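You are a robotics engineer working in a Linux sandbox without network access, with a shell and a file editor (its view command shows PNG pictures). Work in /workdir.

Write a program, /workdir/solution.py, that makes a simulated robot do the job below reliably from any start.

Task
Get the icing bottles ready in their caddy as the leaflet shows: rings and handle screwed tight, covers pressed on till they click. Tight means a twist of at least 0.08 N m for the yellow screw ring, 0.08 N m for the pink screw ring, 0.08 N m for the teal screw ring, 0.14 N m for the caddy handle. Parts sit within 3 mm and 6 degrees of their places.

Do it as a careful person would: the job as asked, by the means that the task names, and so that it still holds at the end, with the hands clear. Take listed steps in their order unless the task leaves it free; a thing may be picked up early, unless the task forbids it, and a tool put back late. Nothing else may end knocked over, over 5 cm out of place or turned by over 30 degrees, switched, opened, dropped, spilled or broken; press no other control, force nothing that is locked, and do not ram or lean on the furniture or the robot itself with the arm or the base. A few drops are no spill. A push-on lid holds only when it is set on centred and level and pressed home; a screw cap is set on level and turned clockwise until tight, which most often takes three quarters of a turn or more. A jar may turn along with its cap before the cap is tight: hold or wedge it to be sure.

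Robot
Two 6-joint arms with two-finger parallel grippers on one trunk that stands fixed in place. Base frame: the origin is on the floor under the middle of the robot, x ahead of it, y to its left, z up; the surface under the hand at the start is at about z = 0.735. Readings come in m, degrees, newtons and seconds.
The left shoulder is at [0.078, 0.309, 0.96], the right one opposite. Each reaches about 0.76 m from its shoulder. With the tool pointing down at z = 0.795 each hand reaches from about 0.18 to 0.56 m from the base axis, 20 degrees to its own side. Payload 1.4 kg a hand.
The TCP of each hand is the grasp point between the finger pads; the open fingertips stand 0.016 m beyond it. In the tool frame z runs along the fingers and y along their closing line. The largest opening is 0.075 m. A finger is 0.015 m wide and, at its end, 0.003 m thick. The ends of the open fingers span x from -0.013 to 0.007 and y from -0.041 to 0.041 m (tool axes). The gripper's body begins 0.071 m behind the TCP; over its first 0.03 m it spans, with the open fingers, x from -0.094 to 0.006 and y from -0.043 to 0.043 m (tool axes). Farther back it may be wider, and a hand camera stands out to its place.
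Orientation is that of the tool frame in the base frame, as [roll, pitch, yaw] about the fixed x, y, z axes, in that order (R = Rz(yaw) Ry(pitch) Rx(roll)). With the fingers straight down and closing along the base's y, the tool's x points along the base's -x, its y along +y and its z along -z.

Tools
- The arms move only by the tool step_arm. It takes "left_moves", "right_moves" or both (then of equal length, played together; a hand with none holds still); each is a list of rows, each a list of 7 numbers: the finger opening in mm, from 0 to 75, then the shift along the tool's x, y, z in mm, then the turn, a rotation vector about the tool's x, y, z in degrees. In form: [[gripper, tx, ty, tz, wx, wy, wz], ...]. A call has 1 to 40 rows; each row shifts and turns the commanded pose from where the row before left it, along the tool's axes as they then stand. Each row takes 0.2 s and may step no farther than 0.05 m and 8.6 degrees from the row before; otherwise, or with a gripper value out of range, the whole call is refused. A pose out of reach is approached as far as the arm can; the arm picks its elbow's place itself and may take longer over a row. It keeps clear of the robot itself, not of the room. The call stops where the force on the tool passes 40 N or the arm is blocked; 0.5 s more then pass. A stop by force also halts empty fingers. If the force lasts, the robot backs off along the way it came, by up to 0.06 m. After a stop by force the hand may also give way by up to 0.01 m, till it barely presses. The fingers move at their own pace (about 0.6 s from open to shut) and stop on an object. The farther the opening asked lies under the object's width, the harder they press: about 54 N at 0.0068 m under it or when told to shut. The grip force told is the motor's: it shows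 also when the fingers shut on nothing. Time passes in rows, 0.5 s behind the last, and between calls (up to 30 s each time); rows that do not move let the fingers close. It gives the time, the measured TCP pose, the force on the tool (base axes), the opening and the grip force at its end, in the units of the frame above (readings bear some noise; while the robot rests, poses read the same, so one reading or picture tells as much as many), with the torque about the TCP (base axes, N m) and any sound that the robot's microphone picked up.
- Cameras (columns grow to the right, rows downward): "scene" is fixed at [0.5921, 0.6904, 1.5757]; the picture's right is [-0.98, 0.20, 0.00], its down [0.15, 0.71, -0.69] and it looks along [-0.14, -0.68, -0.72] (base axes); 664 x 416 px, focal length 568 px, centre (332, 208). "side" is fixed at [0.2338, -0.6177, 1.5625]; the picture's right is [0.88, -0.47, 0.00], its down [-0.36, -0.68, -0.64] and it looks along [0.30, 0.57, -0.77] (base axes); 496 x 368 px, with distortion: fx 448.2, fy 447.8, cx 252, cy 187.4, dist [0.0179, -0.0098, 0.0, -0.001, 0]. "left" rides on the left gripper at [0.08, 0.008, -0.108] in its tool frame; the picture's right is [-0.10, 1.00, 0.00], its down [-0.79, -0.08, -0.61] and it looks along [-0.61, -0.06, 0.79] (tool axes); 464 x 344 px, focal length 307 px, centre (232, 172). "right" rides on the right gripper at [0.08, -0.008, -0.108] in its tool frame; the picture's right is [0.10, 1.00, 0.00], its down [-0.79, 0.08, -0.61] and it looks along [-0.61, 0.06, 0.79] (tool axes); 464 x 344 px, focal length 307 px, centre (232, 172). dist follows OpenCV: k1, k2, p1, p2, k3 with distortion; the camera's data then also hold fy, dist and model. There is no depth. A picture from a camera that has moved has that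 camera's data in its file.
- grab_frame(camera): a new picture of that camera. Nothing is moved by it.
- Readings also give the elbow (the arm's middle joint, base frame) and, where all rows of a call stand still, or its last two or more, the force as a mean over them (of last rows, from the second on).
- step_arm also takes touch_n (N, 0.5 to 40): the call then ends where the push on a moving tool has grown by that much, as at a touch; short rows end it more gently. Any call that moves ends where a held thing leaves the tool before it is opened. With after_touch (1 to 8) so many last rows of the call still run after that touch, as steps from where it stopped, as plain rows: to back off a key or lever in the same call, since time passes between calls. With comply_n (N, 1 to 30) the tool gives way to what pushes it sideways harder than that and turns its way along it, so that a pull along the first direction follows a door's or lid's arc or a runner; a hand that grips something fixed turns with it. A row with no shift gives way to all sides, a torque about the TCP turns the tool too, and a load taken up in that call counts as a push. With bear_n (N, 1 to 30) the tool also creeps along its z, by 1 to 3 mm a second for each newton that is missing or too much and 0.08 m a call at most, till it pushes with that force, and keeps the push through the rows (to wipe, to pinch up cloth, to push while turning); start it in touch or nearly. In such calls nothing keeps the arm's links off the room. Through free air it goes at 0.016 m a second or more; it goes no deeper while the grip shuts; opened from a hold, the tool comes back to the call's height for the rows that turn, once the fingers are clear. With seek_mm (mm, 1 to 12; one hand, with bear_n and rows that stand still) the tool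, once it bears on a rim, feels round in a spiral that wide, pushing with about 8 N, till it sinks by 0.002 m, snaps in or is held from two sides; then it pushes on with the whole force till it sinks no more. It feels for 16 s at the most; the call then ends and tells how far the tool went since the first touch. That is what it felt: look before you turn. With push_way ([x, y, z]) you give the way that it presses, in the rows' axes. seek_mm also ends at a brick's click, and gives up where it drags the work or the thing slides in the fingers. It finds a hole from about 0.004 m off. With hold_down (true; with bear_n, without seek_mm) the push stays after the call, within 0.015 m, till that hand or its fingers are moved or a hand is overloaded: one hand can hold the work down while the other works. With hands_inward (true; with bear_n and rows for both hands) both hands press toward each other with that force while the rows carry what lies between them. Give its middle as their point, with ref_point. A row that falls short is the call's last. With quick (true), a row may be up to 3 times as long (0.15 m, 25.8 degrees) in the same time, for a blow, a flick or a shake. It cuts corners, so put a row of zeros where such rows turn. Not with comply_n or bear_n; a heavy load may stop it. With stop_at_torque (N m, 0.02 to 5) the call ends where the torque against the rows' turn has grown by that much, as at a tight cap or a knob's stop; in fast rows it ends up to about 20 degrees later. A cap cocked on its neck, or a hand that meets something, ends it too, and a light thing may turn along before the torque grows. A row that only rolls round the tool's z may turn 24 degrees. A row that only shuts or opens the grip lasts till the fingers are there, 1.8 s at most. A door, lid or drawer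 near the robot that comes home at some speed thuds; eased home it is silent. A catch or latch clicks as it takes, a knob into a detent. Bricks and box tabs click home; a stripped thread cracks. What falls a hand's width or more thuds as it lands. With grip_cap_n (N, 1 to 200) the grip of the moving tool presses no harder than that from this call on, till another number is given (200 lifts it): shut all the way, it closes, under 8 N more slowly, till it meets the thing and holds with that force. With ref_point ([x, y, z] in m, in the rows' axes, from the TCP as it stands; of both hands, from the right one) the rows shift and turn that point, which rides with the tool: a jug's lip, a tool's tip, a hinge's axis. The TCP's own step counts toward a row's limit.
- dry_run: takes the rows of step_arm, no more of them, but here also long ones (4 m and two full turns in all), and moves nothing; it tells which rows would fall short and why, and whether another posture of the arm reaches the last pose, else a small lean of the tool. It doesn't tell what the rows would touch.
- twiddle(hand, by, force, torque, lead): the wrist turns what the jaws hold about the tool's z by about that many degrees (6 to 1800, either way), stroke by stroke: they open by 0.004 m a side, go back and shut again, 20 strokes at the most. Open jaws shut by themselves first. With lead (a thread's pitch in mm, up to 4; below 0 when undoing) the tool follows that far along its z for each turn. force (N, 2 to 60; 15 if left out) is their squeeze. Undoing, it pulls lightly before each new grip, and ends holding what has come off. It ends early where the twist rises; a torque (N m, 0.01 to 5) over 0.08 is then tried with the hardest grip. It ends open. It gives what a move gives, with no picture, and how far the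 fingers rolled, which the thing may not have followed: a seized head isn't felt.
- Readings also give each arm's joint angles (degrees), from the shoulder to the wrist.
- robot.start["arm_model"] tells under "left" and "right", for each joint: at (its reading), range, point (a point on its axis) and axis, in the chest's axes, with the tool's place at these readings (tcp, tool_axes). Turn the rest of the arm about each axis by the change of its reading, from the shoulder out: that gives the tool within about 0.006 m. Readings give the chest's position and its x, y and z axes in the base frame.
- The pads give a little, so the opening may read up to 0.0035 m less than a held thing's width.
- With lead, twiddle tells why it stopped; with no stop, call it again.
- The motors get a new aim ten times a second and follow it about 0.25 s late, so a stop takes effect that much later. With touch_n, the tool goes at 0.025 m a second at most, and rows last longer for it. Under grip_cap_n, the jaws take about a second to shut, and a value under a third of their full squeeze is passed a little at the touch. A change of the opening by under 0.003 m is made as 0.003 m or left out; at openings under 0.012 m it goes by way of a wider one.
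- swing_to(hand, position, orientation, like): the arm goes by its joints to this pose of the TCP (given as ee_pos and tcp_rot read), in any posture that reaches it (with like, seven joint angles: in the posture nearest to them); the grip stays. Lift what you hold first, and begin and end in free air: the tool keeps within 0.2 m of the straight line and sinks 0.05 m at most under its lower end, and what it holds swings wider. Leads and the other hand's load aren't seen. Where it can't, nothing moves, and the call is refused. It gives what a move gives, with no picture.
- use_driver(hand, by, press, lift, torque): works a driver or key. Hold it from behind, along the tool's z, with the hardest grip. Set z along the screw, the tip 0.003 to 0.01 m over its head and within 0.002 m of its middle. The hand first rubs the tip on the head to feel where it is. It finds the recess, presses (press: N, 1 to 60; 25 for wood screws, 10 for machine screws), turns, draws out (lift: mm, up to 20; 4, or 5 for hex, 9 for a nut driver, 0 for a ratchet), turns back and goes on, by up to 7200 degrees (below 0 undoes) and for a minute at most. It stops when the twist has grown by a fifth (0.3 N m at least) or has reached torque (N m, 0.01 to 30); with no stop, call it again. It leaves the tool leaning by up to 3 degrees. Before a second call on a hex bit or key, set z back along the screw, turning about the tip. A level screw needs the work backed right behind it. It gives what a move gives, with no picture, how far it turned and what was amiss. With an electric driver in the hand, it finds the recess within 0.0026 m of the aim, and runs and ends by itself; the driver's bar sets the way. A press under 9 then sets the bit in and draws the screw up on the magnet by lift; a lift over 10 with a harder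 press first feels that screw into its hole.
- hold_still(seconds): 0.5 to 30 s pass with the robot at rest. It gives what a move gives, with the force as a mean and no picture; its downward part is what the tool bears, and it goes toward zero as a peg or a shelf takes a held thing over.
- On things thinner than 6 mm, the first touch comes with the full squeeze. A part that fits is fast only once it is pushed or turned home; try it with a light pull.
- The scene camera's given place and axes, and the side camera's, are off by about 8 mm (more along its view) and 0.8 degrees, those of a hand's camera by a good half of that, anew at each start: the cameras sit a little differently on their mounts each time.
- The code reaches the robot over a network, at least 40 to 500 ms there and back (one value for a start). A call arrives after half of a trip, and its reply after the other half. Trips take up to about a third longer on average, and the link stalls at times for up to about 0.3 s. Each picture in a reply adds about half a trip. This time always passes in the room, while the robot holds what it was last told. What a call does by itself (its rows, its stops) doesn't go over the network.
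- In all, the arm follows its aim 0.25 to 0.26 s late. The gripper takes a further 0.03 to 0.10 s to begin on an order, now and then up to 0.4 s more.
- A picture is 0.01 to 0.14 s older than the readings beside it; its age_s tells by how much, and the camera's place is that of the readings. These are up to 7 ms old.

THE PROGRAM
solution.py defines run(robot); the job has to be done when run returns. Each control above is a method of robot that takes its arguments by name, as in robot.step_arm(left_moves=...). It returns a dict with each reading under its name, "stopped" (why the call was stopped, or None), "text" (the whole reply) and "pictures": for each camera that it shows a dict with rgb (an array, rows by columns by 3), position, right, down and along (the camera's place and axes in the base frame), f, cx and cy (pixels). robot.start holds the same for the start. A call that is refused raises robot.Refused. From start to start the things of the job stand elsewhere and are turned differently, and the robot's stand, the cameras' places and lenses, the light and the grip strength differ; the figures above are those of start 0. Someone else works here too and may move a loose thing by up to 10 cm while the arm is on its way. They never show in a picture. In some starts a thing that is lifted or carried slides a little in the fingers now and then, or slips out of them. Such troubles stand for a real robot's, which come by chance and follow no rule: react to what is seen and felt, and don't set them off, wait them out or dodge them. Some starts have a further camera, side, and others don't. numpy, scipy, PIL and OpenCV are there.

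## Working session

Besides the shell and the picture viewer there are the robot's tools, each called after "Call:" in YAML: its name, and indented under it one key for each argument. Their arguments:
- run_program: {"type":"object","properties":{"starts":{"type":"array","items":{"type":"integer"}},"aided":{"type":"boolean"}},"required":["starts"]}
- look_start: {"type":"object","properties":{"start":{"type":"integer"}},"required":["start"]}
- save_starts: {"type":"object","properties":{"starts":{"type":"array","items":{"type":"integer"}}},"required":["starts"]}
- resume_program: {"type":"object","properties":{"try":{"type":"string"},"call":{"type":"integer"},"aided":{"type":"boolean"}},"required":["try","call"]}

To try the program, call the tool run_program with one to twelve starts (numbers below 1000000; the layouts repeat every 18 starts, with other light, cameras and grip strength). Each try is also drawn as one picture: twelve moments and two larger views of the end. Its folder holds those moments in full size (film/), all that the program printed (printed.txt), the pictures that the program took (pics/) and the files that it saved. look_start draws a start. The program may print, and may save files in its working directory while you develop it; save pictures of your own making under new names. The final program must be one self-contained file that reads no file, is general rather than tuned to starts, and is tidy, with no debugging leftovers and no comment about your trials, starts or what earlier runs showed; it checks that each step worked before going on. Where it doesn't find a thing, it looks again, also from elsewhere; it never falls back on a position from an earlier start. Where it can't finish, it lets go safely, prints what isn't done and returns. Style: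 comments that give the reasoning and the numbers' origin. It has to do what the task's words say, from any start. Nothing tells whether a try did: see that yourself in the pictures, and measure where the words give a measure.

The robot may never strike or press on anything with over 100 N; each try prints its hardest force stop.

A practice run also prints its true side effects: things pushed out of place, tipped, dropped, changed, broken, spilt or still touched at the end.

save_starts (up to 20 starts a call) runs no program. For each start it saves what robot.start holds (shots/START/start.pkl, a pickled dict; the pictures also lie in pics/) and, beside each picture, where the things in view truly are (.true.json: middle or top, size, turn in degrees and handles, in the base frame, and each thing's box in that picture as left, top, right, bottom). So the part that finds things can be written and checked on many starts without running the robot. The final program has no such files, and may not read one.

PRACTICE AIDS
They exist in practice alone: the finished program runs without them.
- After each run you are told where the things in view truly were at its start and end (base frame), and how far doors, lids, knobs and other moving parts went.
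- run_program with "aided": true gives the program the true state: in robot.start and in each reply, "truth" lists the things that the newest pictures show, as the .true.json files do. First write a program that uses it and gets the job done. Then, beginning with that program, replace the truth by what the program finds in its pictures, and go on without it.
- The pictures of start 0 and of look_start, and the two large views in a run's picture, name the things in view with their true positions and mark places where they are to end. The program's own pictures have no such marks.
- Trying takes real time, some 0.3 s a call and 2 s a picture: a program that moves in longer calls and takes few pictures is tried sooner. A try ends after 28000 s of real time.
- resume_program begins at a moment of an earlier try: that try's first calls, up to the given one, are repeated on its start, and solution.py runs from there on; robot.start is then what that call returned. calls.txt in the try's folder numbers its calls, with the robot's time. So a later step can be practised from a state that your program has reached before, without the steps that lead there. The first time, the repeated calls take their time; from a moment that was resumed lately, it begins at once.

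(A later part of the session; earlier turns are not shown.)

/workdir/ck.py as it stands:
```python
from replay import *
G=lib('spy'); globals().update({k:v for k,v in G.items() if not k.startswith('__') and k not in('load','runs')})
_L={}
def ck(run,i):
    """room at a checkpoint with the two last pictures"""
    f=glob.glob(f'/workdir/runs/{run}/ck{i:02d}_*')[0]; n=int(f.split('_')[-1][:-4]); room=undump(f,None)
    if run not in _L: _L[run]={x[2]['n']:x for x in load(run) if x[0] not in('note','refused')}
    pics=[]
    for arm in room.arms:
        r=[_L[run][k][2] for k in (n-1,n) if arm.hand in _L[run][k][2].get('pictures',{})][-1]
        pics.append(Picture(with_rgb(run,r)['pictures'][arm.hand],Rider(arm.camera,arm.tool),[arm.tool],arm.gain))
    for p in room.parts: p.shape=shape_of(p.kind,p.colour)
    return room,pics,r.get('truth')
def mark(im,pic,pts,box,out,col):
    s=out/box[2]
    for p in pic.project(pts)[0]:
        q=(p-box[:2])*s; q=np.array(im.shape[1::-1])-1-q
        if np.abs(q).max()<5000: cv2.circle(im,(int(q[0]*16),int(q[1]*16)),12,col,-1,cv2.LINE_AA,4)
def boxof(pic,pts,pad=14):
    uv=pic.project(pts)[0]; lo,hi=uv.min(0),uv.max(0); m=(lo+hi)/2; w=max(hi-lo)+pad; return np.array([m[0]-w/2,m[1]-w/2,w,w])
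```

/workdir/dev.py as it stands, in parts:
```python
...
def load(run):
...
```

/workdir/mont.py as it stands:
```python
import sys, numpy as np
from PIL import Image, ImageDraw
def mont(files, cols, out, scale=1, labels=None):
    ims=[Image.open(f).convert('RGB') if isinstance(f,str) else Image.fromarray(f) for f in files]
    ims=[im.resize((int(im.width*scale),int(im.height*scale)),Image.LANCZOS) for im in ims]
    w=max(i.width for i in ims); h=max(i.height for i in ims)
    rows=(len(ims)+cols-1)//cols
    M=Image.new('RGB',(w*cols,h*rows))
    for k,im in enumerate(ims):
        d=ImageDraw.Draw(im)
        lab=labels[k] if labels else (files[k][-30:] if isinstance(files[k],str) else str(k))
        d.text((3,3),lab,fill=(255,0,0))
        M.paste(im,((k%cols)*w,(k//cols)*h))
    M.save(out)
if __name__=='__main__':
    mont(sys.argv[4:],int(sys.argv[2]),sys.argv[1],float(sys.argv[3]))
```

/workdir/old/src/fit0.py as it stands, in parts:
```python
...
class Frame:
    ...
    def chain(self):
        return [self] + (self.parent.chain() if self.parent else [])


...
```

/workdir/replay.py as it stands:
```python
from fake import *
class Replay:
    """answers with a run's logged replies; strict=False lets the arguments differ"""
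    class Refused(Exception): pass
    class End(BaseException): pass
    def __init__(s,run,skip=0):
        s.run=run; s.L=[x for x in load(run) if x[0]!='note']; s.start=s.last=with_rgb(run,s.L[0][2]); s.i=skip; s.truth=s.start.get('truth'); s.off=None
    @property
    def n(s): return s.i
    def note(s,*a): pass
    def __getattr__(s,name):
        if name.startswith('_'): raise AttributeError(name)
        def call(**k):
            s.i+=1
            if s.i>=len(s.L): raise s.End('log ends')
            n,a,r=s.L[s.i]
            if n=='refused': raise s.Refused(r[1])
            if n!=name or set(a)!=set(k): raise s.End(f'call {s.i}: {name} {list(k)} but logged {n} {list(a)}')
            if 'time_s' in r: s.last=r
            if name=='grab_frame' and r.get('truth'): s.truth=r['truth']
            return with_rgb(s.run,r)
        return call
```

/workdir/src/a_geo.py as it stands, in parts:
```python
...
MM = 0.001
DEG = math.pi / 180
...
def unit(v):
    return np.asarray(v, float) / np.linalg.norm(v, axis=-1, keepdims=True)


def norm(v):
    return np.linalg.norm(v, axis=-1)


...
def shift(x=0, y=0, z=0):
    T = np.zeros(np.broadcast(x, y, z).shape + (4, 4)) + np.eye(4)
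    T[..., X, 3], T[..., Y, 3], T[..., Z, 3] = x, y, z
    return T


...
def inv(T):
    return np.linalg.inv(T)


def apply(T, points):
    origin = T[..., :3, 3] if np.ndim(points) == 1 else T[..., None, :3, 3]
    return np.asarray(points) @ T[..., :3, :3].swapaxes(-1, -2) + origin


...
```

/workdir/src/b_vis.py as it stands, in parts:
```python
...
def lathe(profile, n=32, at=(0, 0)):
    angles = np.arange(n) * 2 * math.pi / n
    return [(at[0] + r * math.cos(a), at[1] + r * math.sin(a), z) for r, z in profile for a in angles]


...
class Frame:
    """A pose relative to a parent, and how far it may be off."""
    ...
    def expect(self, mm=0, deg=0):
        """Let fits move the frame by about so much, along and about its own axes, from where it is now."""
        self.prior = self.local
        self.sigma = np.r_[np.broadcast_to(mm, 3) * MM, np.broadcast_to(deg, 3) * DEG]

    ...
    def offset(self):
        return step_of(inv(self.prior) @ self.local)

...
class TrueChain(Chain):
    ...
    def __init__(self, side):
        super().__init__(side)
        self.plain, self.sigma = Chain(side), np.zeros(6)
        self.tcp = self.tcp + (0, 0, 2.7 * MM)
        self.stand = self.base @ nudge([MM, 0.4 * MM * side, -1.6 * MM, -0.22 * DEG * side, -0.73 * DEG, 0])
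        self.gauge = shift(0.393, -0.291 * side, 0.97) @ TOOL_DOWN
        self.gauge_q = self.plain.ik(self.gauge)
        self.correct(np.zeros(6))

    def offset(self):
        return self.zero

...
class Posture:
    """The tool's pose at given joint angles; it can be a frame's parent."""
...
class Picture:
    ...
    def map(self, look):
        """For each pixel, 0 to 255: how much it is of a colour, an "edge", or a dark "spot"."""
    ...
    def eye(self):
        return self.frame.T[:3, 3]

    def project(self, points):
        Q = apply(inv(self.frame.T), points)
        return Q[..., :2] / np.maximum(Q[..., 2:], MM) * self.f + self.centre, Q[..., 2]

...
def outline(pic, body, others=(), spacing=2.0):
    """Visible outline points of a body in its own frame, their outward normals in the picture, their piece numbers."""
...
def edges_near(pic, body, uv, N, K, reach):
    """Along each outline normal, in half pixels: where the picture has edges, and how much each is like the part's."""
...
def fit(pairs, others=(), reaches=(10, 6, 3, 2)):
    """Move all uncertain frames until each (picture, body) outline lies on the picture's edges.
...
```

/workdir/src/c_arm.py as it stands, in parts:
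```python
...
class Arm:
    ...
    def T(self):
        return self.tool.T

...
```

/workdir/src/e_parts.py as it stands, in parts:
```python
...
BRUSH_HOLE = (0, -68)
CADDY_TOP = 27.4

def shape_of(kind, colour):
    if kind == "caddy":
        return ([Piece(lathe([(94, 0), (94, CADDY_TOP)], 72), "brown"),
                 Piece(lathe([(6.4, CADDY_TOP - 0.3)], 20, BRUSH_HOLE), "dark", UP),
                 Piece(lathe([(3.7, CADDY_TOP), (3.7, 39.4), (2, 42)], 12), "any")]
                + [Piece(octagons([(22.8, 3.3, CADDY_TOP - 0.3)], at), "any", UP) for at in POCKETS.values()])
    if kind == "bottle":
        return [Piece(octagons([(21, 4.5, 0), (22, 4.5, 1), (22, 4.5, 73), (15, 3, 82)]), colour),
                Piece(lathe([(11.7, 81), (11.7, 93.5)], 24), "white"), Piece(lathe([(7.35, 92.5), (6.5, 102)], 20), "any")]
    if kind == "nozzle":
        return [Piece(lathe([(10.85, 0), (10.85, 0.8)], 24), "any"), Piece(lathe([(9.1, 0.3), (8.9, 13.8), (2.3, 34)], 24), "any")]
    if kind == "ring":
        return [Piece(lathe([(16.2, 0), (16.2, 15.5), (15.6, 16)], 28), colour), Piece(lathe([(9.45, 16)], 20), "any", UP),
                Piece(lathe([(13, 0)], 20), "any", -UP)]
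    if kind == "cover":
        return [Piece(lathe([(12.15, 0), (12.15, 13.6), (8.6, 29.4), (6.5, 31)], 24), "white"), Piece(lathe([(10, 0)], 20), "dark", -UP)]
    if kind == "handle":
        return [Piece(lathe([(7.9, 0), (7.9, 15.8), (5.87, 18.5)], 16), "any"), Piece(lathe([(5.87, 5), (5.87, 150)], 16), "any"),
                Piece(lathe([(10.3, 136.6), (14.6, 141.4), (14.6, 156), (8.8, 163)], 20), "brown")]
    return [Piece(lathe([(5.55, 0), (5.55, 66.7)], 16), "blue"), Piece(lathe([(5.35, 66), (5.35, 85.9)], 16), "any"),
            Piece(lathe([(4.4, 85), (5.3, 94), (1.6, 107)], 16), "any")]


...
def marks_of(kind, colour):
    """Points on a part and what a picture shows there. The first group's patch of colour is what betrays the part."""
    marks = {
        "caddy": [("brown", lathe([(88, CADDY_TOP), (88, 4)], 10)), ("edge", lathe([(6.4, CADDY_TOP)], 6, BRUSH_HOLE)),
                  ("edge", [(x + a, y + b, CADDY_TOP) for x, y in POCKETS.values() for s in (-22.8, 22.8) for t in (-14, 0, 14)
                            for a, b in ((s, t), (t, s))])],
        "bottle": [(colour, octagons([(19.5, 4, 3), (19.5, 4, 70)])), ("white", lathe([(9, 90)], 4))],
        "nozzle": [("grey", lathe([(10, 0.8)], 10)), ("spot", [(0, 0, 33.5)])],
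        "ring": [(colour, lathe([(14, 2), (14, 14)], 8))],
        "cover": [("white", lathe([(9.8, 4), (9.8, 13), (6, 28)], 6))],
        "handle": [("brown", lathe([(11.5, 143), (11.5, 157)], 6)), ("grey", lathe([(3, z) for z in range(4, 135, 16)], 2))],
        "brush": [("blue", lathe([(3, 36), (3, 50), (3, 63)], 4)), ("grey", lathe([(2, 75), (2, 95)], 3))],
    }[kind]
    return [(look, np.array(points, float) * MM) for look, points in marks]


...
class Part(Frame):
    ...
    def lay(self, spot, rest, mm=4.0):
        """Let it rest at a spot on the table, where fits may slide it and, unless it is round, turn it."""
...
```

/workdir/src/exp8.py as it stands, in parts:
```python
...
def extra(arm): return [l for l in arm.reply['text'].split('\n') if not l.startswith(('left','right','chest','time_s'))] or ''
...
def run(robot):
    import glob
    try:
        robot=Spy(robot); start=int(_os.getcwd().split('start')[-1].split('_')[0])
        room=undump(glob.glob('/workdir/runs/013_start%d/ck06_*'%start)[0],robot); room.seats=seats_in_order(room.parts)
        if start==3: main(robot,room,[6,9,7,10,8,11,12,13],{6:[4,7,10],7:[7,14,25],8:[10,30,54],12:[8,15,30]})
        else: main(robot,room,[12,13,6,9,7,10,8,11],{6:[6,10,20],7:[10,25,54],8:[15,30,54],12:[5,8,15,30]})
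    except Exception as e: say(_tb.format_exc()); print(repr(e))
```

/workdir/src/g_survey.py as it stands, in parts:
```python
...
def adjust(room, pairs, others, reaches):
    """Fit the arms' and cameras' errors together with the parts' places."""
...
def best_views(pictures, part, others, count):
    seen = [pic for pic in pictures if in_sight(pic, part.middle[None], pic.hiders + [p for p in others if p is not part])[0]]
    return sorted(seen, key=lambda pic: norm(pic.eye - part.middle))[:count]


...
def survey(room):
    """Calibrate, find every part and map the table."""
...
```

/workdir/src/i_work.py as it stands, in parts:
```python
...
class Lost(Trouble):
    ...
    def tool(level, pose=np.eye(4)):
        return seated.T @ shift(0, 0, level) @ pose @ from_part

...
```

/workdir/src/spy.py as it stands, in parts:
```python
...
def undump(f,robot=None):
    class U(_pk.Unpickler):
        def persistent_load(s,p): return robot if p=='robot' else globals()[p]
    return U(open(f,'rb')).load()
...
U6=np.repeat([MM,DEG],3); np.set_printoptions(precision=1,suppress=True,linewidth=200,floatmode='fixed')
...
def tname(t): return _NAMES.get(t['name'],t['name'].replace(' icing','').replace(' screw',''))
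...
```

View /workdir/tmp/a.png

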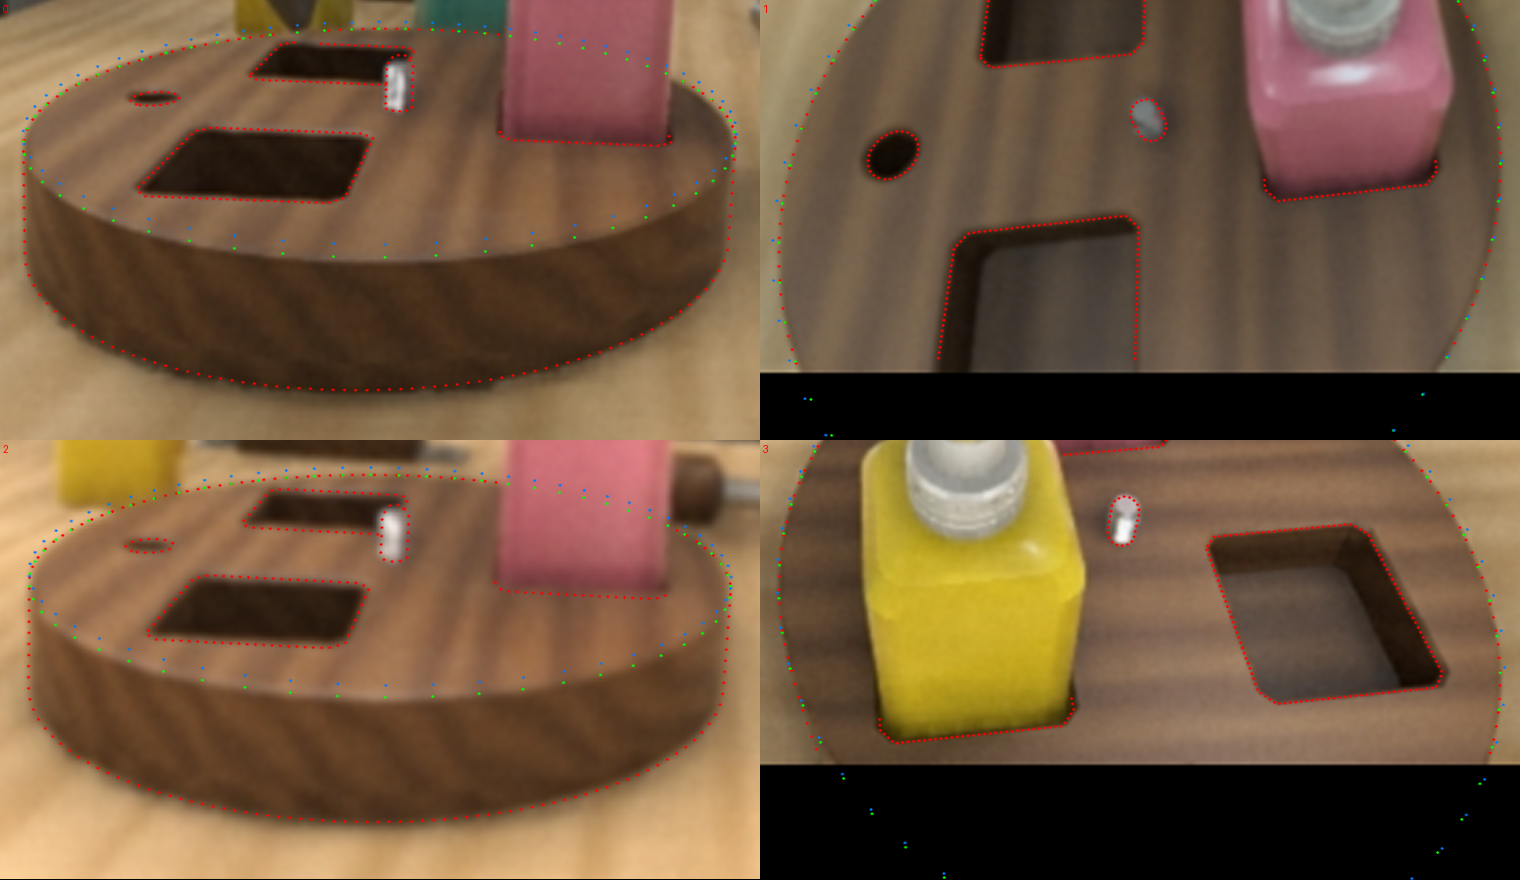

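```bash
cd /workdir; python3 - <<'E'
p='src/e_parts.py'; s=open(p).read()
s=s.replace("CADDY_TOP = 27.4","CADDY_TOP = 30")
s=s.replace("lathe([(94, 0), (94, CADDY_TOP)], 72)","lathe([(94, 3), (94, CADDY_TOP)], 72)")
s=s.replace("CADDY_TOP - 0.3","CADDY_TOP")
s=s.replace("(3.7, 39.4), (2, 42)","(3.7, 41), (3, 42)")
s=s.replace("lathe([(88, CADDY_TOP), (88, 4)], 10)","lathe([(88, CADDY_TOP), (88, 7)], 10)")
open(p,'w').write(s)
E
cat > s2.py <<'E'
from ck import *
import collections
R=collections.defaultdict(list)
def residuals(pic,b,others,tag):
    P,N,K=outline(pic,b,others,1.5)
    if len(P)<3: return
    W=apply(b.T,P); uv,d=pic.project(W); at,sc=edges_near(pic,b,uv,N,K,4)
    like=sc/(1+(at/2)**2)**2; j=like.argmax(1); i=np.arange(len(P)); res=at[i,j]*d/pic.f/MM
    up=unit(pic.project(W+b.T[:3,2]*MM)[0]-uv); c=(N*up).sum(1); el=np.abs(unit(pic.eye-b.middle)@b.T[:3,2])
    for k in i[like[i,j]>0.2]:
        cat='top' if c[k]>0.85 else 'bot' if c[k]<-0.85 else 'side'
        if cat!='side' and el>0.6: continue
        z=P[k,2]/MM; R[b.kind,K[k],cat,int(z//4*4) if cat=='side' and b.kind not in('caddy',) and not(b.kind in('bottle','handle') and 8<z<66) else 0].append(res[k])
D=[]
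for run,ids in [('013_start%d'%s,range(1,7 if s!=10 else 4)) for s in (0,3,5,8,10,13)]+[('014_start3',(9,7,10,8,11))]:
    for i in ids:
        room,pics,truth=ck(run,i); c=room.parts[0]
        on=[p for p in room.parts if p.rest is None]
        for p in on:
            seat=p.parent.parent
            seat.local=shift(*seat.local[:2,3],{'bottle':8,'nozzle':94,'ring':83.4,'cover':100}[p.kind]*MM)
            p.local=shift(*p.local[:2,3],0); p.expect((.6,.6,.02 if p.kind=='bottle' else .3),(.5,.5,1.5*(p.kind=='bottle')))
        c.parent.expect((1,1,.05),(0,0,.6))
        for a in room.arms: a.tool.expect(3,.3)
        others=room.parts+[a.tool for a in room.arms]
        fit([(pic,b) for pic in pics for b in [c]+on],others,(10,6,4,3,2))
        D.append(np.r_[[a.tool.local[:3,3]@a.tool.parent.T[2,:3]/MM for a in room.arms]])
        for pic in pics:
            for b in [c]+on: residuals(pic,b,others,run)
print('tool z fix',np.mean(D,0),np.std(D,0))
last=None
for k in sorted(R):
    if len(R[k])<25: continue
    if k[:2]!=last: print('\n',k[:2],end=' '); last=k[:2]
    print('%s%s:%+.2f(%d)'%(k[2],k[3] or '',np.median(R[k]),len(R[k])),end=' ')
E
python3 s2.py
```

```text
tool z fix [2.5 1.9] [1.5 1.1]

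 ('bottle', np.int64(0)) side:-0.13(4543) side64:-0.15(277) side68:-0.17(558) side72:+0.02(2465) side76:+0.29(541) side80:-0.27(313) top:-0.86(316) 
 ('bottle', np.int64(1)) side80:+0.13(441) side84:+0.30(439) side88:+0.24(559) side92:+0.16(1048) top:+0.33(127) 
 ('bottle', np.int64(2)) side92:+0.02(329) side96:+0.44(355) side100:-0.08(508) top:+0.11(462) 
 ('caddy', np.int64(0)) bot:+0.43(352) side:-0.10(1866) top:+0.06(547) 
 ('caddy', np.int64(1)) bot:-0.13(188) side:+0.08(393) top:-0.67(190) 
 ('caddy', np.int64(2)) bot:-0.64(57) side:-0.05(517) top:-0.02(51) 
 ('caddy', np.int64(3)) bot:-0.01(608) side:+0.27(614) 
 ('caddy', np.int64(4)) bot:-0.18(589) side:+0.01(949) top:-0.82(211) 
 ('caddy', np.int64(5)) bot:-0.13(861) side:+0.12(1287) top:-0.85(312) 
 ('cover', np.int64(0)) bot:+0.03(85) side:-0.04(76) side4:+0.01(40) side8:-0.05(42) side12:-0.04(51) side16:-0.03(43) side20:-0.07(46) side24:-0.04(42) side28:+0.22(36) top:+0.14(66) 
 ('nozzle', np.int64(0)) bot:-0.06(747) side:+0.01(1049) top:+0.71(35) 
 ('nozzle', np.int64(1)) bot:+0.26(284) side:+0.01(636) side4:+0.07(381) side8:+0.13(394) side12:+0.15(577) side16:+0.25(381) side20:+0.34(388) side24:+0.44(385) side28:+0.43(377) side32:+0.07(250) top:-0.28(168) 
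 ('ring', np.int64(0)) bot:-0.04(43) side:+0.08(54) side4:+0.28(41) side8:+0.28(48) side12:-0.01(202) 
 ('ring', np.int64(1)) bot:+0.16(63) side16:+0.08(52) 
```

```bash
cd /workdir; python3 - <<'E'
p='src/e_parts.py'; s=open(p).read()
s=s.replace("lathe([(6.4, CADDY_TOP)], 20, BRUSH_HOLE)","lathe([(6.4, CADDY_TOP - 0.3)], 20, BRUSH_HOLE)").replace("(22.8, 3.3, CADDY_TOP)","(22.8, 3.3, CADDY_TOP - 0.3)")
s=s.replace("(9.1, 0.3), (8.9, 13.8), (2.3, 34)","(9.1, 0.3), (9, 14), (5.95, 24.5), (2.4, 33.7)")
s=s.replace("(11.7, 81), (11.7, 93.5)","(11.9, 81), (11.9, 93.8)").replace("(7.35, 92.5), (6.5, 102)","(7.6, 92.5), (7.3, 99), (6.4, 102)")
s=s.replace("(22, 4.5, 73), (15, 3, 82)","(21.9, 4.5, 73.5), (19.5, 5, 77.5), (14, 4, 81)").replace("(22, 4.5, 1)","(21.9, 4.5, 1)")
open(p,'w').write(s)
E
cat > s3.py <<'E'
from ck import *
from multiprocessing import Pool
np.set_printoptions(precision=2)
class P2(Posture):
    @property
    def T(s): return s.chain.extra.T@Posture.T.fget(s)
    def unknowns(s): return s.chain.extra.unknowns()+Posture.unknowns(s)
def one(s):
    room,pics=undump('/workdir/runs/011_start%d/survey.pkl'%s,None); L=load('011_start%d'%s)
    T={}
    for x in L:
        if x[0] not in('note','refused'):
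            for t in x[2].get('truth') or []: T[t['name'],tuple(t['centre'])]=t
    for p in room.parts: p.lay(p.parent.local,p.rest)
    for a in room.arms: a.chain.extra=Frame(np.eye(4),Frame(shift(.45,-.1*a.side,.8))); a.chain.extra=Frame(shift(-.45,.1*a.side,-.8),a.chain.extra)
    for pic in pics+[p for p,_ in room.finger_pairs]: pic.frame.parent.parent.__class__=P2
    for a in room.arms: a.tool.parent.__class__=P2
    caddy=room.parts[0]
    pairs = [(pic, part) for part in room.parts for pic in best_views(pics, part, room.parts, 14 if part is caddy else 5)]
    adjust(room,pairs,room.parts,(8,6,4,3,2,2))
    def err(p):
        t=min([t for t in T.values() if tname(t)==p.name],key=lambda t:norm(p.middle-t['centre'])); return (p.middle-t['centre'])*(1,1,0)
    E=np.array([err(p)[:2] for p in room.parts])/MM
    fx=np.mean([pic.frame.parent.T[2,3]-pic.frame.parent.parent.T[2,3] for pic,_ in pairs])/MM
    for p in room.parts:
        if p.kind in('caddy','bottle','nozzle','ring'): p.parent.local=shift(*-err(p))@p.parent.local; p.parent.expect((.4,.4,.05),p.parent.sigma[3:]/DEG)
    for a in room.arms: a.chain.extra.parent.expect(3,.4)
    adjust(room,pairs,room.parts,(6,4,3,2,2))
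    return s,E.mean(0),E.std(0),fx,np.array([a.chain.extra.parent.offset()/U6 for a in room.arms]),np.array([a.chain.zero/DEG for a in room.arms])
if __name__=='__main__':
    R=Pool(2).map(one,(0,1,2,3,4,8,10,13))
    for r in R: print(r[0],'err',r[1],r[2],'fixz %.2f'%r[3])
    print(np.mean([r[4] for r in R],0),np.std([r[4] for r in R],0),np.mean([r[5] for r in R],0),np.std([r[5] for r in R],0),sep='\n')
E
time python3 s3.py
```

```text
0 err [-0.10 -0.26] [0.60 0.74] fixz 0.14
1 err [-0.45 -0.56] [0.45 0.28] fixz 0.26
2 err [ 0.35 -0.27] [0.96 0.50] fixz 0.16
3 err [-0.54  0.49] [0.46 0.53] fixz 0.20
4 err [ 0.03 -0.52] [0.59 0.47] fixz 0.15
8 err [ 0.74 -0.32] [1.01 0.54] fixz 0.28
10 err [-0.33  0.72] [0.42 0.57] fixz 0.16
13 err [0.31 0.52] [0.59 0.78] fixz 0.17
[[ 0.53 -0.21  1.40 -0.13 -0.11  0.06]
 [ 0.90  0.03  1.01  0.08 -0.16  0.07]]
[[0.71 0.53 0.21 0.13 0.16 0.15]
 [0.38 0.54 0.41 0.12 0.15 0.11]]
[[-0.21 -0.16 -0.26  1.26 -0.76  0.68]
 [ 0.02 -0.11 -0.21  0.77 -0.03  1.03]]
[[0.38 0.15 0.17 2.17 1.60 2.01]
 [0.28 0.17 0.24 1.34 1.23 2.48]]
real	0m22.122s
user	0m42.506s
sys	0m0.261s
```

```bash
cd /workdir; sed -i 's/nudge(\[MM, 0.4 \* MM \* side, -1.6 \* MM, -0.22 \* DEG \* side, -0.73 \* DEG, 0\])/nudge([1.3 * MM, 0, -1.6 * MM, -0.12 * DEG * side, -0.87 * DEG, 0])/' src/b_vis.py; grep -n "self.stand =" src/b_vis.py; sed -i 's/^    for p in room.parts: p.lay(p.parent.local,p.rest)/&\n    for a in room.arms: a.chain.stand=TrueChain(a.side).stand; a.chain.correct(np.zeros(6))/' s3.py; python3 s3.py
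```

```text
97:        self.stand = self.base @ nudge([1.3 * MM, 0, -1.6 * MM, -0.12 * DEG * side, -0.87 * DEG, 0])
0 err [-0.10 -0.27] [0.71 0.92] fixz 0.02
1 err [-0.43 -0.63] [0.47 0.30] fixz 0.06
2 err [ 0.30 -0.24] [1.04 0.57] fixz 0.02
3 err [-0.38  0.51] [0.53 0.56] fixz 0.01
4 err [ 0.07 -0.66] [0.62 0.53] fixz 0.01
8 err [ 0.60 -0.22] [1.04 0.60] fixz 0.12
10 err [-0.32  0.85] [0.48 0.68] fixz 0.02
13 err [0.43 0.61] [0.51 0.86] fixz 0.01
[[ 0.06 -0.32  0.41 -0.05 -0.03  0.08]
 [ 0.42  0.11 -0.01  0.03 -0.07  0.04]]
[[0.65 0.53 0.20 0.12 0.13 0.15]
 [0.38 0.55 0.41 0.12 0.16 0.11]]
[[-0.18 -0.09 -0.26  1.24 -0.76  0.69]
 [ 0.05 -0.04 -0.19  0.72 -0.03  1.04]]
[[0.38 0.12 0.17 2.15 1.60 2.01]
 [0.28 0.17 0.24 1.34 1.24 2.48]]
```

```bash
cd /workdir; grep -v fit@ runs/014_start3/say.txt | awk '/step 8 /,/step 11/' | tail -33 | head -24 | cut -c1-150; echo; grep -v fit@ runs/014_start3/say.txt | awk '/step 6 /,/step 9/' | tail -19 | cut -c1-150;  grep -c "NO ENTRY" runs/013*/say.txt
```

```text
  part [ 0.7 -0.3 -5.6  1.0 -0.1  0.0]
  back [-0.2 -0.1  0.4]
  grip width 32.7 of 32.4 force 11.4
   turn 1640 lag [-0.1  0.1 -0.3] [-0.5 -0.3 -0.1] z 112.1 F [0.7 0.9 2.5] M 0.01 [-1.7  1.1  0.7] y130 t0 foot 92 |  y-85 t0 foot 0 
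   turn 1670 lag [-0.1  0.1 -0.2] [-0.9 -0.7  0.3] z 111.8 F [-1.7  0.9  0.9] M 0.04 [-1.7  1.1  0.7] y100 t0 foot 92 |  y-85 t0 foot 0 
   turn 1700 lag [ 0.0  0.0 -0.9] [0.1 0.2 0.1] z 111.7 F [-1.1  0.1  2.1] M 0.14 [-1.7  1.1  0.7] y71 t0 foot 92 |  y-85 t0 foot 0 
   turn 1730 lag [-0.1 -0.1 -1.5] [ 0.4 -0.1  0.4] z 111.3 F [-1.0  0.6  1.4] M 0.23 [-1.7  1.1  1.7] y62 t0 foot 91 |  y-85 t0 foot 0 
  part [ 0.6 -0.2 -6.4  1.1 -0.1  0.0]
  back [-0.4  0.1  0.6]
  grip width 32.9 of 32.4 force 6.4
   turn 1760 lag [ 0.1  0.1 -1.4] [-0.7 -0.3  0.0] z 110.9 F [0.6 0.2 3.9] M 0.19 [-1.9  0.8  0.9] y62 t0 foot 91 |  y-85 t0 foot 0 
   turn 1790 lag [ 0.0 -0.3 -1.2] [1.1 0.1 0.2] z 110.7 F [-0.4  0.7  2.3] M 0.21 [-1.9  0.8  0.9] y62 t0 foot 91 |  y-85 t0 foot 0 
   turn 1820 lag [ 0.6  1.1 -1.6] [-4.7  2.0  0.7] z 109.9 F [ 0.1 -0.2  0.6] M 0.18 [-0.9  0.8 -0.1] y62 t0 foot 91 |  y-85 t0 foot 0 
   turn 1850 lag [ 1.9  1.0 -0.0] [-4.7  8.1 -2.1] z 112.0 F [ 1.4 -2.7  3.0] M 0.03 [ 4.1 -3.2 -1.1] y65 t5 foot 92 |  y-85 t0 foot 0 
  slipped
  part [ 1.8 -0.5 -7.1  0.8 -0.0  0.0]
  back [-21.0  -4.0  -5.6]
  grip width 0.0 of 32.4 force 40.8
   turn 1880 lag [-0.3  0.9 -0.6] [-5.3 -2.5  5.4] z 110.9 F [1.2 0.8 1.1] M -0.01 [ 0.9  3.6 -0.9] y65 t2 foot 91 |  y-85 t0 foot 0 
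   turn 1910 lag [ 0.7  0.9 -0.4] [-4.9  2.8  3.1] z 107.9 F [0.5 0.2 0.5] M 0.02 [ 2.9  3.6 -1.9] y65 t4 foot 91 |  y-85 t0 foot 0 
   turn 1940 lag [ 1.1  1.9 -0.1] [-8.5  3.1  0.3] z 107.6 F [ 1.3 -0.7 -1.2] M 0.00 [ 3.9  1.6 -1.9] y65 t4 foot 91 |  y-85 t0 foot 0 
   turn 1970 lag [1.4 2.7 0.1] [-12.0   5.8   0.0] z 107.6 F [ 2.9 -2.0 -0.1] M 0.02 [ 3.9  1.6 -1.9] y65 t5 foot 91 |  y-85 t0 foot 0 
  slipped
  part [ 3.0 -1.2 -6.8  1.1  0.4  0.0]

  slipped
  part [-0.1 -0.0 -6.8 -0.7  0.7  0.0]
  back [ 0.6 -0.6 -1.4]
  grip width 32.5 of 32.4 force 9.2
   turn 1880 lag [ 0.1 -0.5 -0.5] [2.9 0.2 1.8] z 110.4 F [-0.8 -0.1  0.8] M 0.10 [-1.3  0.9 -0.3] y-57 t0 foot 91 |  y-85 t0 foot 0 
   turn 1910 lag [-0.0 -0.2 -0.9] [2.2 0.1 3.5] z 106.9 F [ 0.0 -0.9  0.2] M 0.10 [-1.3  0.9 -0.3] y-57 t0 foot 91 |  y-85 t0 foot 0 
   turn 1940 lag [-1.3 -1.2 -1.2] [ 3.7 -4.3  0.4] z 106.5 F [-1.1  0.5  3.6] M 0.14 [-1.3  0.9 -0.3] y-57 t0 foot 91 |  y-85 t0 foot 0 
   turn 1970 lag [-1.8 -0.8 -1.3] [ 1.3 -8.4  0.9] z 105.6 F [-0.5  1.4  2.3] M 0.04 [-2.3  0.9 -0.3] y-57 t1 foot 91 |  y-85 t0 foot 0 
  slipped
  part [ 0.3 -1.0 -6.9 -0.5  0.7  0.0]
  back [-0.4  0.1  1.1]
  grip width 32.4 of 32.4 force 10.8
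   turn 2000 lag [ 0.3  0.8 -1.2] [-2.6  0.4  0.9] z 108.9 F [ 3.4 -1.8  0.2] M 0.12 [-2.1 -0.8 -0.3] y-57 t0 foot 91 |  y-85 t0 foot 0 
   turn 2030 lag [ 1.3  1.6 -0.9] [-6.3  4.2  0.2] z 108.7 F [ 0.3 -1.3 -0.5] M 0.08 [-1.1 -1.8 -0.3] y-57 t1 foot 91 |  y-85 t0 foot 0 
   turn 2060 lag [2.3 0.9 0.4] [-3.3 12.0 -3.1] z 111.8 F [-2.6 -0.7  0.5] M 0.02 [ 2.9 -6.8 -1.3] y-54 t5 foot 92 |  y-85 t0 foot 0 ['stopped in row 
   turn 2090 lag [2.2 0.9 0.7] [-1.4 13.0 -1.3] z 113.2 F [-4.1 -1.0 -0.2] M 0.02 [ 2.9 -6.8 -1.3] y-54 t6 foot 92 |  y-85 t0 foot 0 
  slipped
  final [-0.9  0.3 -7.7 -0.6  0.1  0.0] [-0.9  0.3 -0.1] y-54 t0 foot 91
== step 9 t 1222 call 196
runs/013_start0/say.txt:5
runs/013_start10/say.txt:0
runs/013_start13/say.txt:4
runs/013_start3/say.txt:2
runs/013_start5/say.txt:20
runs/013_start8/say.txt:2
```

```bash
cd /workdir; python3 - <<'E'
from dev import *
L=[x for x in load('014_start3') if x[0] not in('note','refused')]
t0=None
for n,k,r in L[28:46]:
    t=r.get('time_s'); rows=k.get('left_moves') or k.get('right_moves') or []
    print(r['n'],n,len(rows),[a for a in k if 'moves' not in a],None if t is None or t0 is None else round(t-t0,1),end=' | '); t0=t or t0
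E
echo; grep -v fit@ runs/013_start0/say.txt | awk '/step 5 /,/step 6/' | cut -c1-150 | head -40; cat r3.py | head -50
```

```text
28 grab_frame 0 ['camera'] None | 29 step_arm 11 [] None | 30 step_arm 11 [] 3.6 | 31 step_arm 3 [] 1.4 | 32 step_arm 3 [] 1.7 | 33 step_arm 8 [] 2.4 | 34 step_arm 7 [] 2.3 | 35 step_arm 20 [] 4.9 | 36 step_arm 19 [] 4.7 | 37 step_arm 6 [] 2.0 | 38 grab_frame 0 ['camera'] None | 39 step_arm 8 [] 3.1 | 40 grab_frame 0 ['camera'] None | 41 step_arm 10 [] 3.3 | 42 step_arm 5 [] 1.9 | 43 step_arm 3 ['grip_cap_n'] 2.5 | 44 step_arm 12 [] 3.3 | 45 step_arm 12 [] 3.2 | 
== step 5 t 528 call 285
pick nozzle left lean 32 cost 1.5 rest None
  at [ 1.2 -0.8  2.1] [-1.2  0.9  0.4]
  grip width 17.8 of 17.9 force 13.8
TROUBLE the nozzle is not where it was ['stopped in row 8 (left hand): the held thing left the tool; the commanded pose is now the measured one', None
  find nozzle [('0.43', 0, array([640.4, 204.4, 751.9])), ('0.33', 1, array([ 419.7, -173.2,  743.2])), ('0.32', 1, array([374.8, 296.1, 743.2]))]
pick nozzle left lean 36 cost 1.8 rest None
  at [ 1.1 -0.6  1.7] [-1.2  1.0  0.4]
  grip width 17.3 of 17.9 force 11.9
  in hand [ 0.6  0.0 -0.4  0.0  0.2  0.0] width 17.3 [-1.0 -0.5 -2.0]
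  watch d 0.30 angle 88 elev 22 free 22 cost 3.7
  over [ 1.6  1.9 16.5  0.1 -0.1 -0.2] grip [-0.1 -0.0  0.2  0.0  0.0 -0.0]
  over [ 0.1  3.0  6.4  0.2 -1.3  0.4] grip [ 1.7  0.1 -0.5  0.0 -1.1  0.0]
  over [-2.2  0.3  7.5  0.1 -0.7  0.1] grip [ 0.3  0.1 -0.7  0.1 -0.8 -0.0]
  dropped True [ 0.1 -0.9  9.6  0.3 -0.9  0.2] [-1.9  1.8  1.8]
  entered [ 3.0 -1.4  8.9 -0.1 -1.2  0.0] [-1.2 -0.4  3.1] [-4.8 -0.4 -0.1] y82 t7 foot 108
  NO ENTRY
  over [ 4.8 -1.4  8.0 -0.5 -0.5 -0.1] grip [-0.7  0.0  0.1  0.2  0.5 -0.1]
  over [-1.9  1.5  3.5  0.4  0.2  0.1] grip [-0.0 -0.0  0.0  0.1  0.0 -0.0]
  dropped True [ 0.2 -0.1  6.0  0.3 -0.1  0.1] [-1.5  1.0  0.1]
  entered [ 2.0 -1.8  4.2 -0.4 -0.3  0.0] [ 0.2 -0.5  2.7] [-3.5 -0.5  0.3] y82 t8 foot 102
  seen [-0.5 -0.8  4.3 -0.9 -2.1 -0.1]
  final [ 0.2 -0.4  2.4  1.1  0.8 -0.0]
== step 6 t 649 call 357
from r2 import *
import time
def virtual(room):
    out=[]
    for seat in seats_in_order(room.parts):
        p=seat.part; s=p.kind[:2]+':'; t=time.time()
        try:
            for k in range(4):
                P=Plan(room,p,seat); a=P.arm; lean=lambda T:np.arccos(-T[2,2])/DEG
                if k==0: s+='%.1f '%P.cost
                s+='%s%.0f'%(a.hand[0],lean(P.tool)); a.load=p; a.width=P.width; p.attach(Frame(np.eye(4),Frame(P.tool)),inv(P.tool)@p.T)
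                P=Plan(room,p,seat); a.load=None; s+='>%.0f'%lean(P.tool)
                if P.rest is None: break
                s+='s%d '%P.rest; p.lay(P.tool@p.local@inv(RESTS[p.kind][P.rest][0]),P.rest)
        except Trouble as e: s+='FAIL'
        for a in room.arms: a.load=None
        p.attach(seat,np.eye(4)); out.append(s+(' (%.0fs)'%(time.time()-t) if time.time()-t>5 else ''))
    return out
if __name__=='__main__':
  for run in runs(11)[int(sys.argv[1])::2]:
    if not os.path.exists(f'runs/{run}/survey.pkl'): continue
    room,pics=undump(f'runs/{run}/survey.pkl'); map_table(room,pics)
    print(run[9:],' | '.join(virtual(room)))
```

```bash
cd /workdir; cat > s4.py <<'E'
from ck import *
np.set_printoptions(precision=2)
for run in ('013_start0','013_start5','013_start8','014_start3'):
    last=None; D={'left':[],'right':[]}
    for n,k,r in [x for x in load(run) if x[0] not in('note','refused')]:
        if 'time_s' in r: last=r
        if n=='grab_frame':
            h=k['camera']; T=shift(*last[h+'_ee_pos']); T[:3,:3]=Rotation.from_euler('xyz',last[h+'_tcp_rot'],degrees=True).as_matrix()
            D[h].append(apply(inv(T),np.array(r['pictures'][h]['position']))/MM); keys=list(r)
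    for h in D:
        d=np.array(D[h]); m=np.median(d,0); print(run,h,m,np.percentile(norm(d-m),(50,80,90,97,100)))
print(keys)
E
python3 s4.py
```

```text
013_start0 left [  79.39    7.37 -108.21] [0.57 0.87 1.34 1.58 3.20]
013_start0 right [  80.39   -8.65 -108.38] [0.90 1.55 1.88 2.12 2.27]
013_start5 left [  79.28    8.12 -108.09] [0.47 0.86 1.05 1.26 5.93]
013_start5 right [  79.15   -8.38 -107.34] [0.51 0.85 1.38 2.03 2.39]
013_start8 left [  79.23    7.95 -108.41] [0.85 1.12 1.25 1.39 1.64]
013_start8 right [  82.43   -9.30 -105.24] [0.94 2.40 2.90 3.03 3.05]
014_start3 left [  79.09    8.31 -108.42] [0.48 1.08 1.29 1.84 2.11]
014_start3 right [  79.10   -8.40 -107.76] [1.06 1.91 2.09 2.27 2.52]
['stopped', 'text', 'taken', 'truth', 'pictures', 'cpu', 'n']
```

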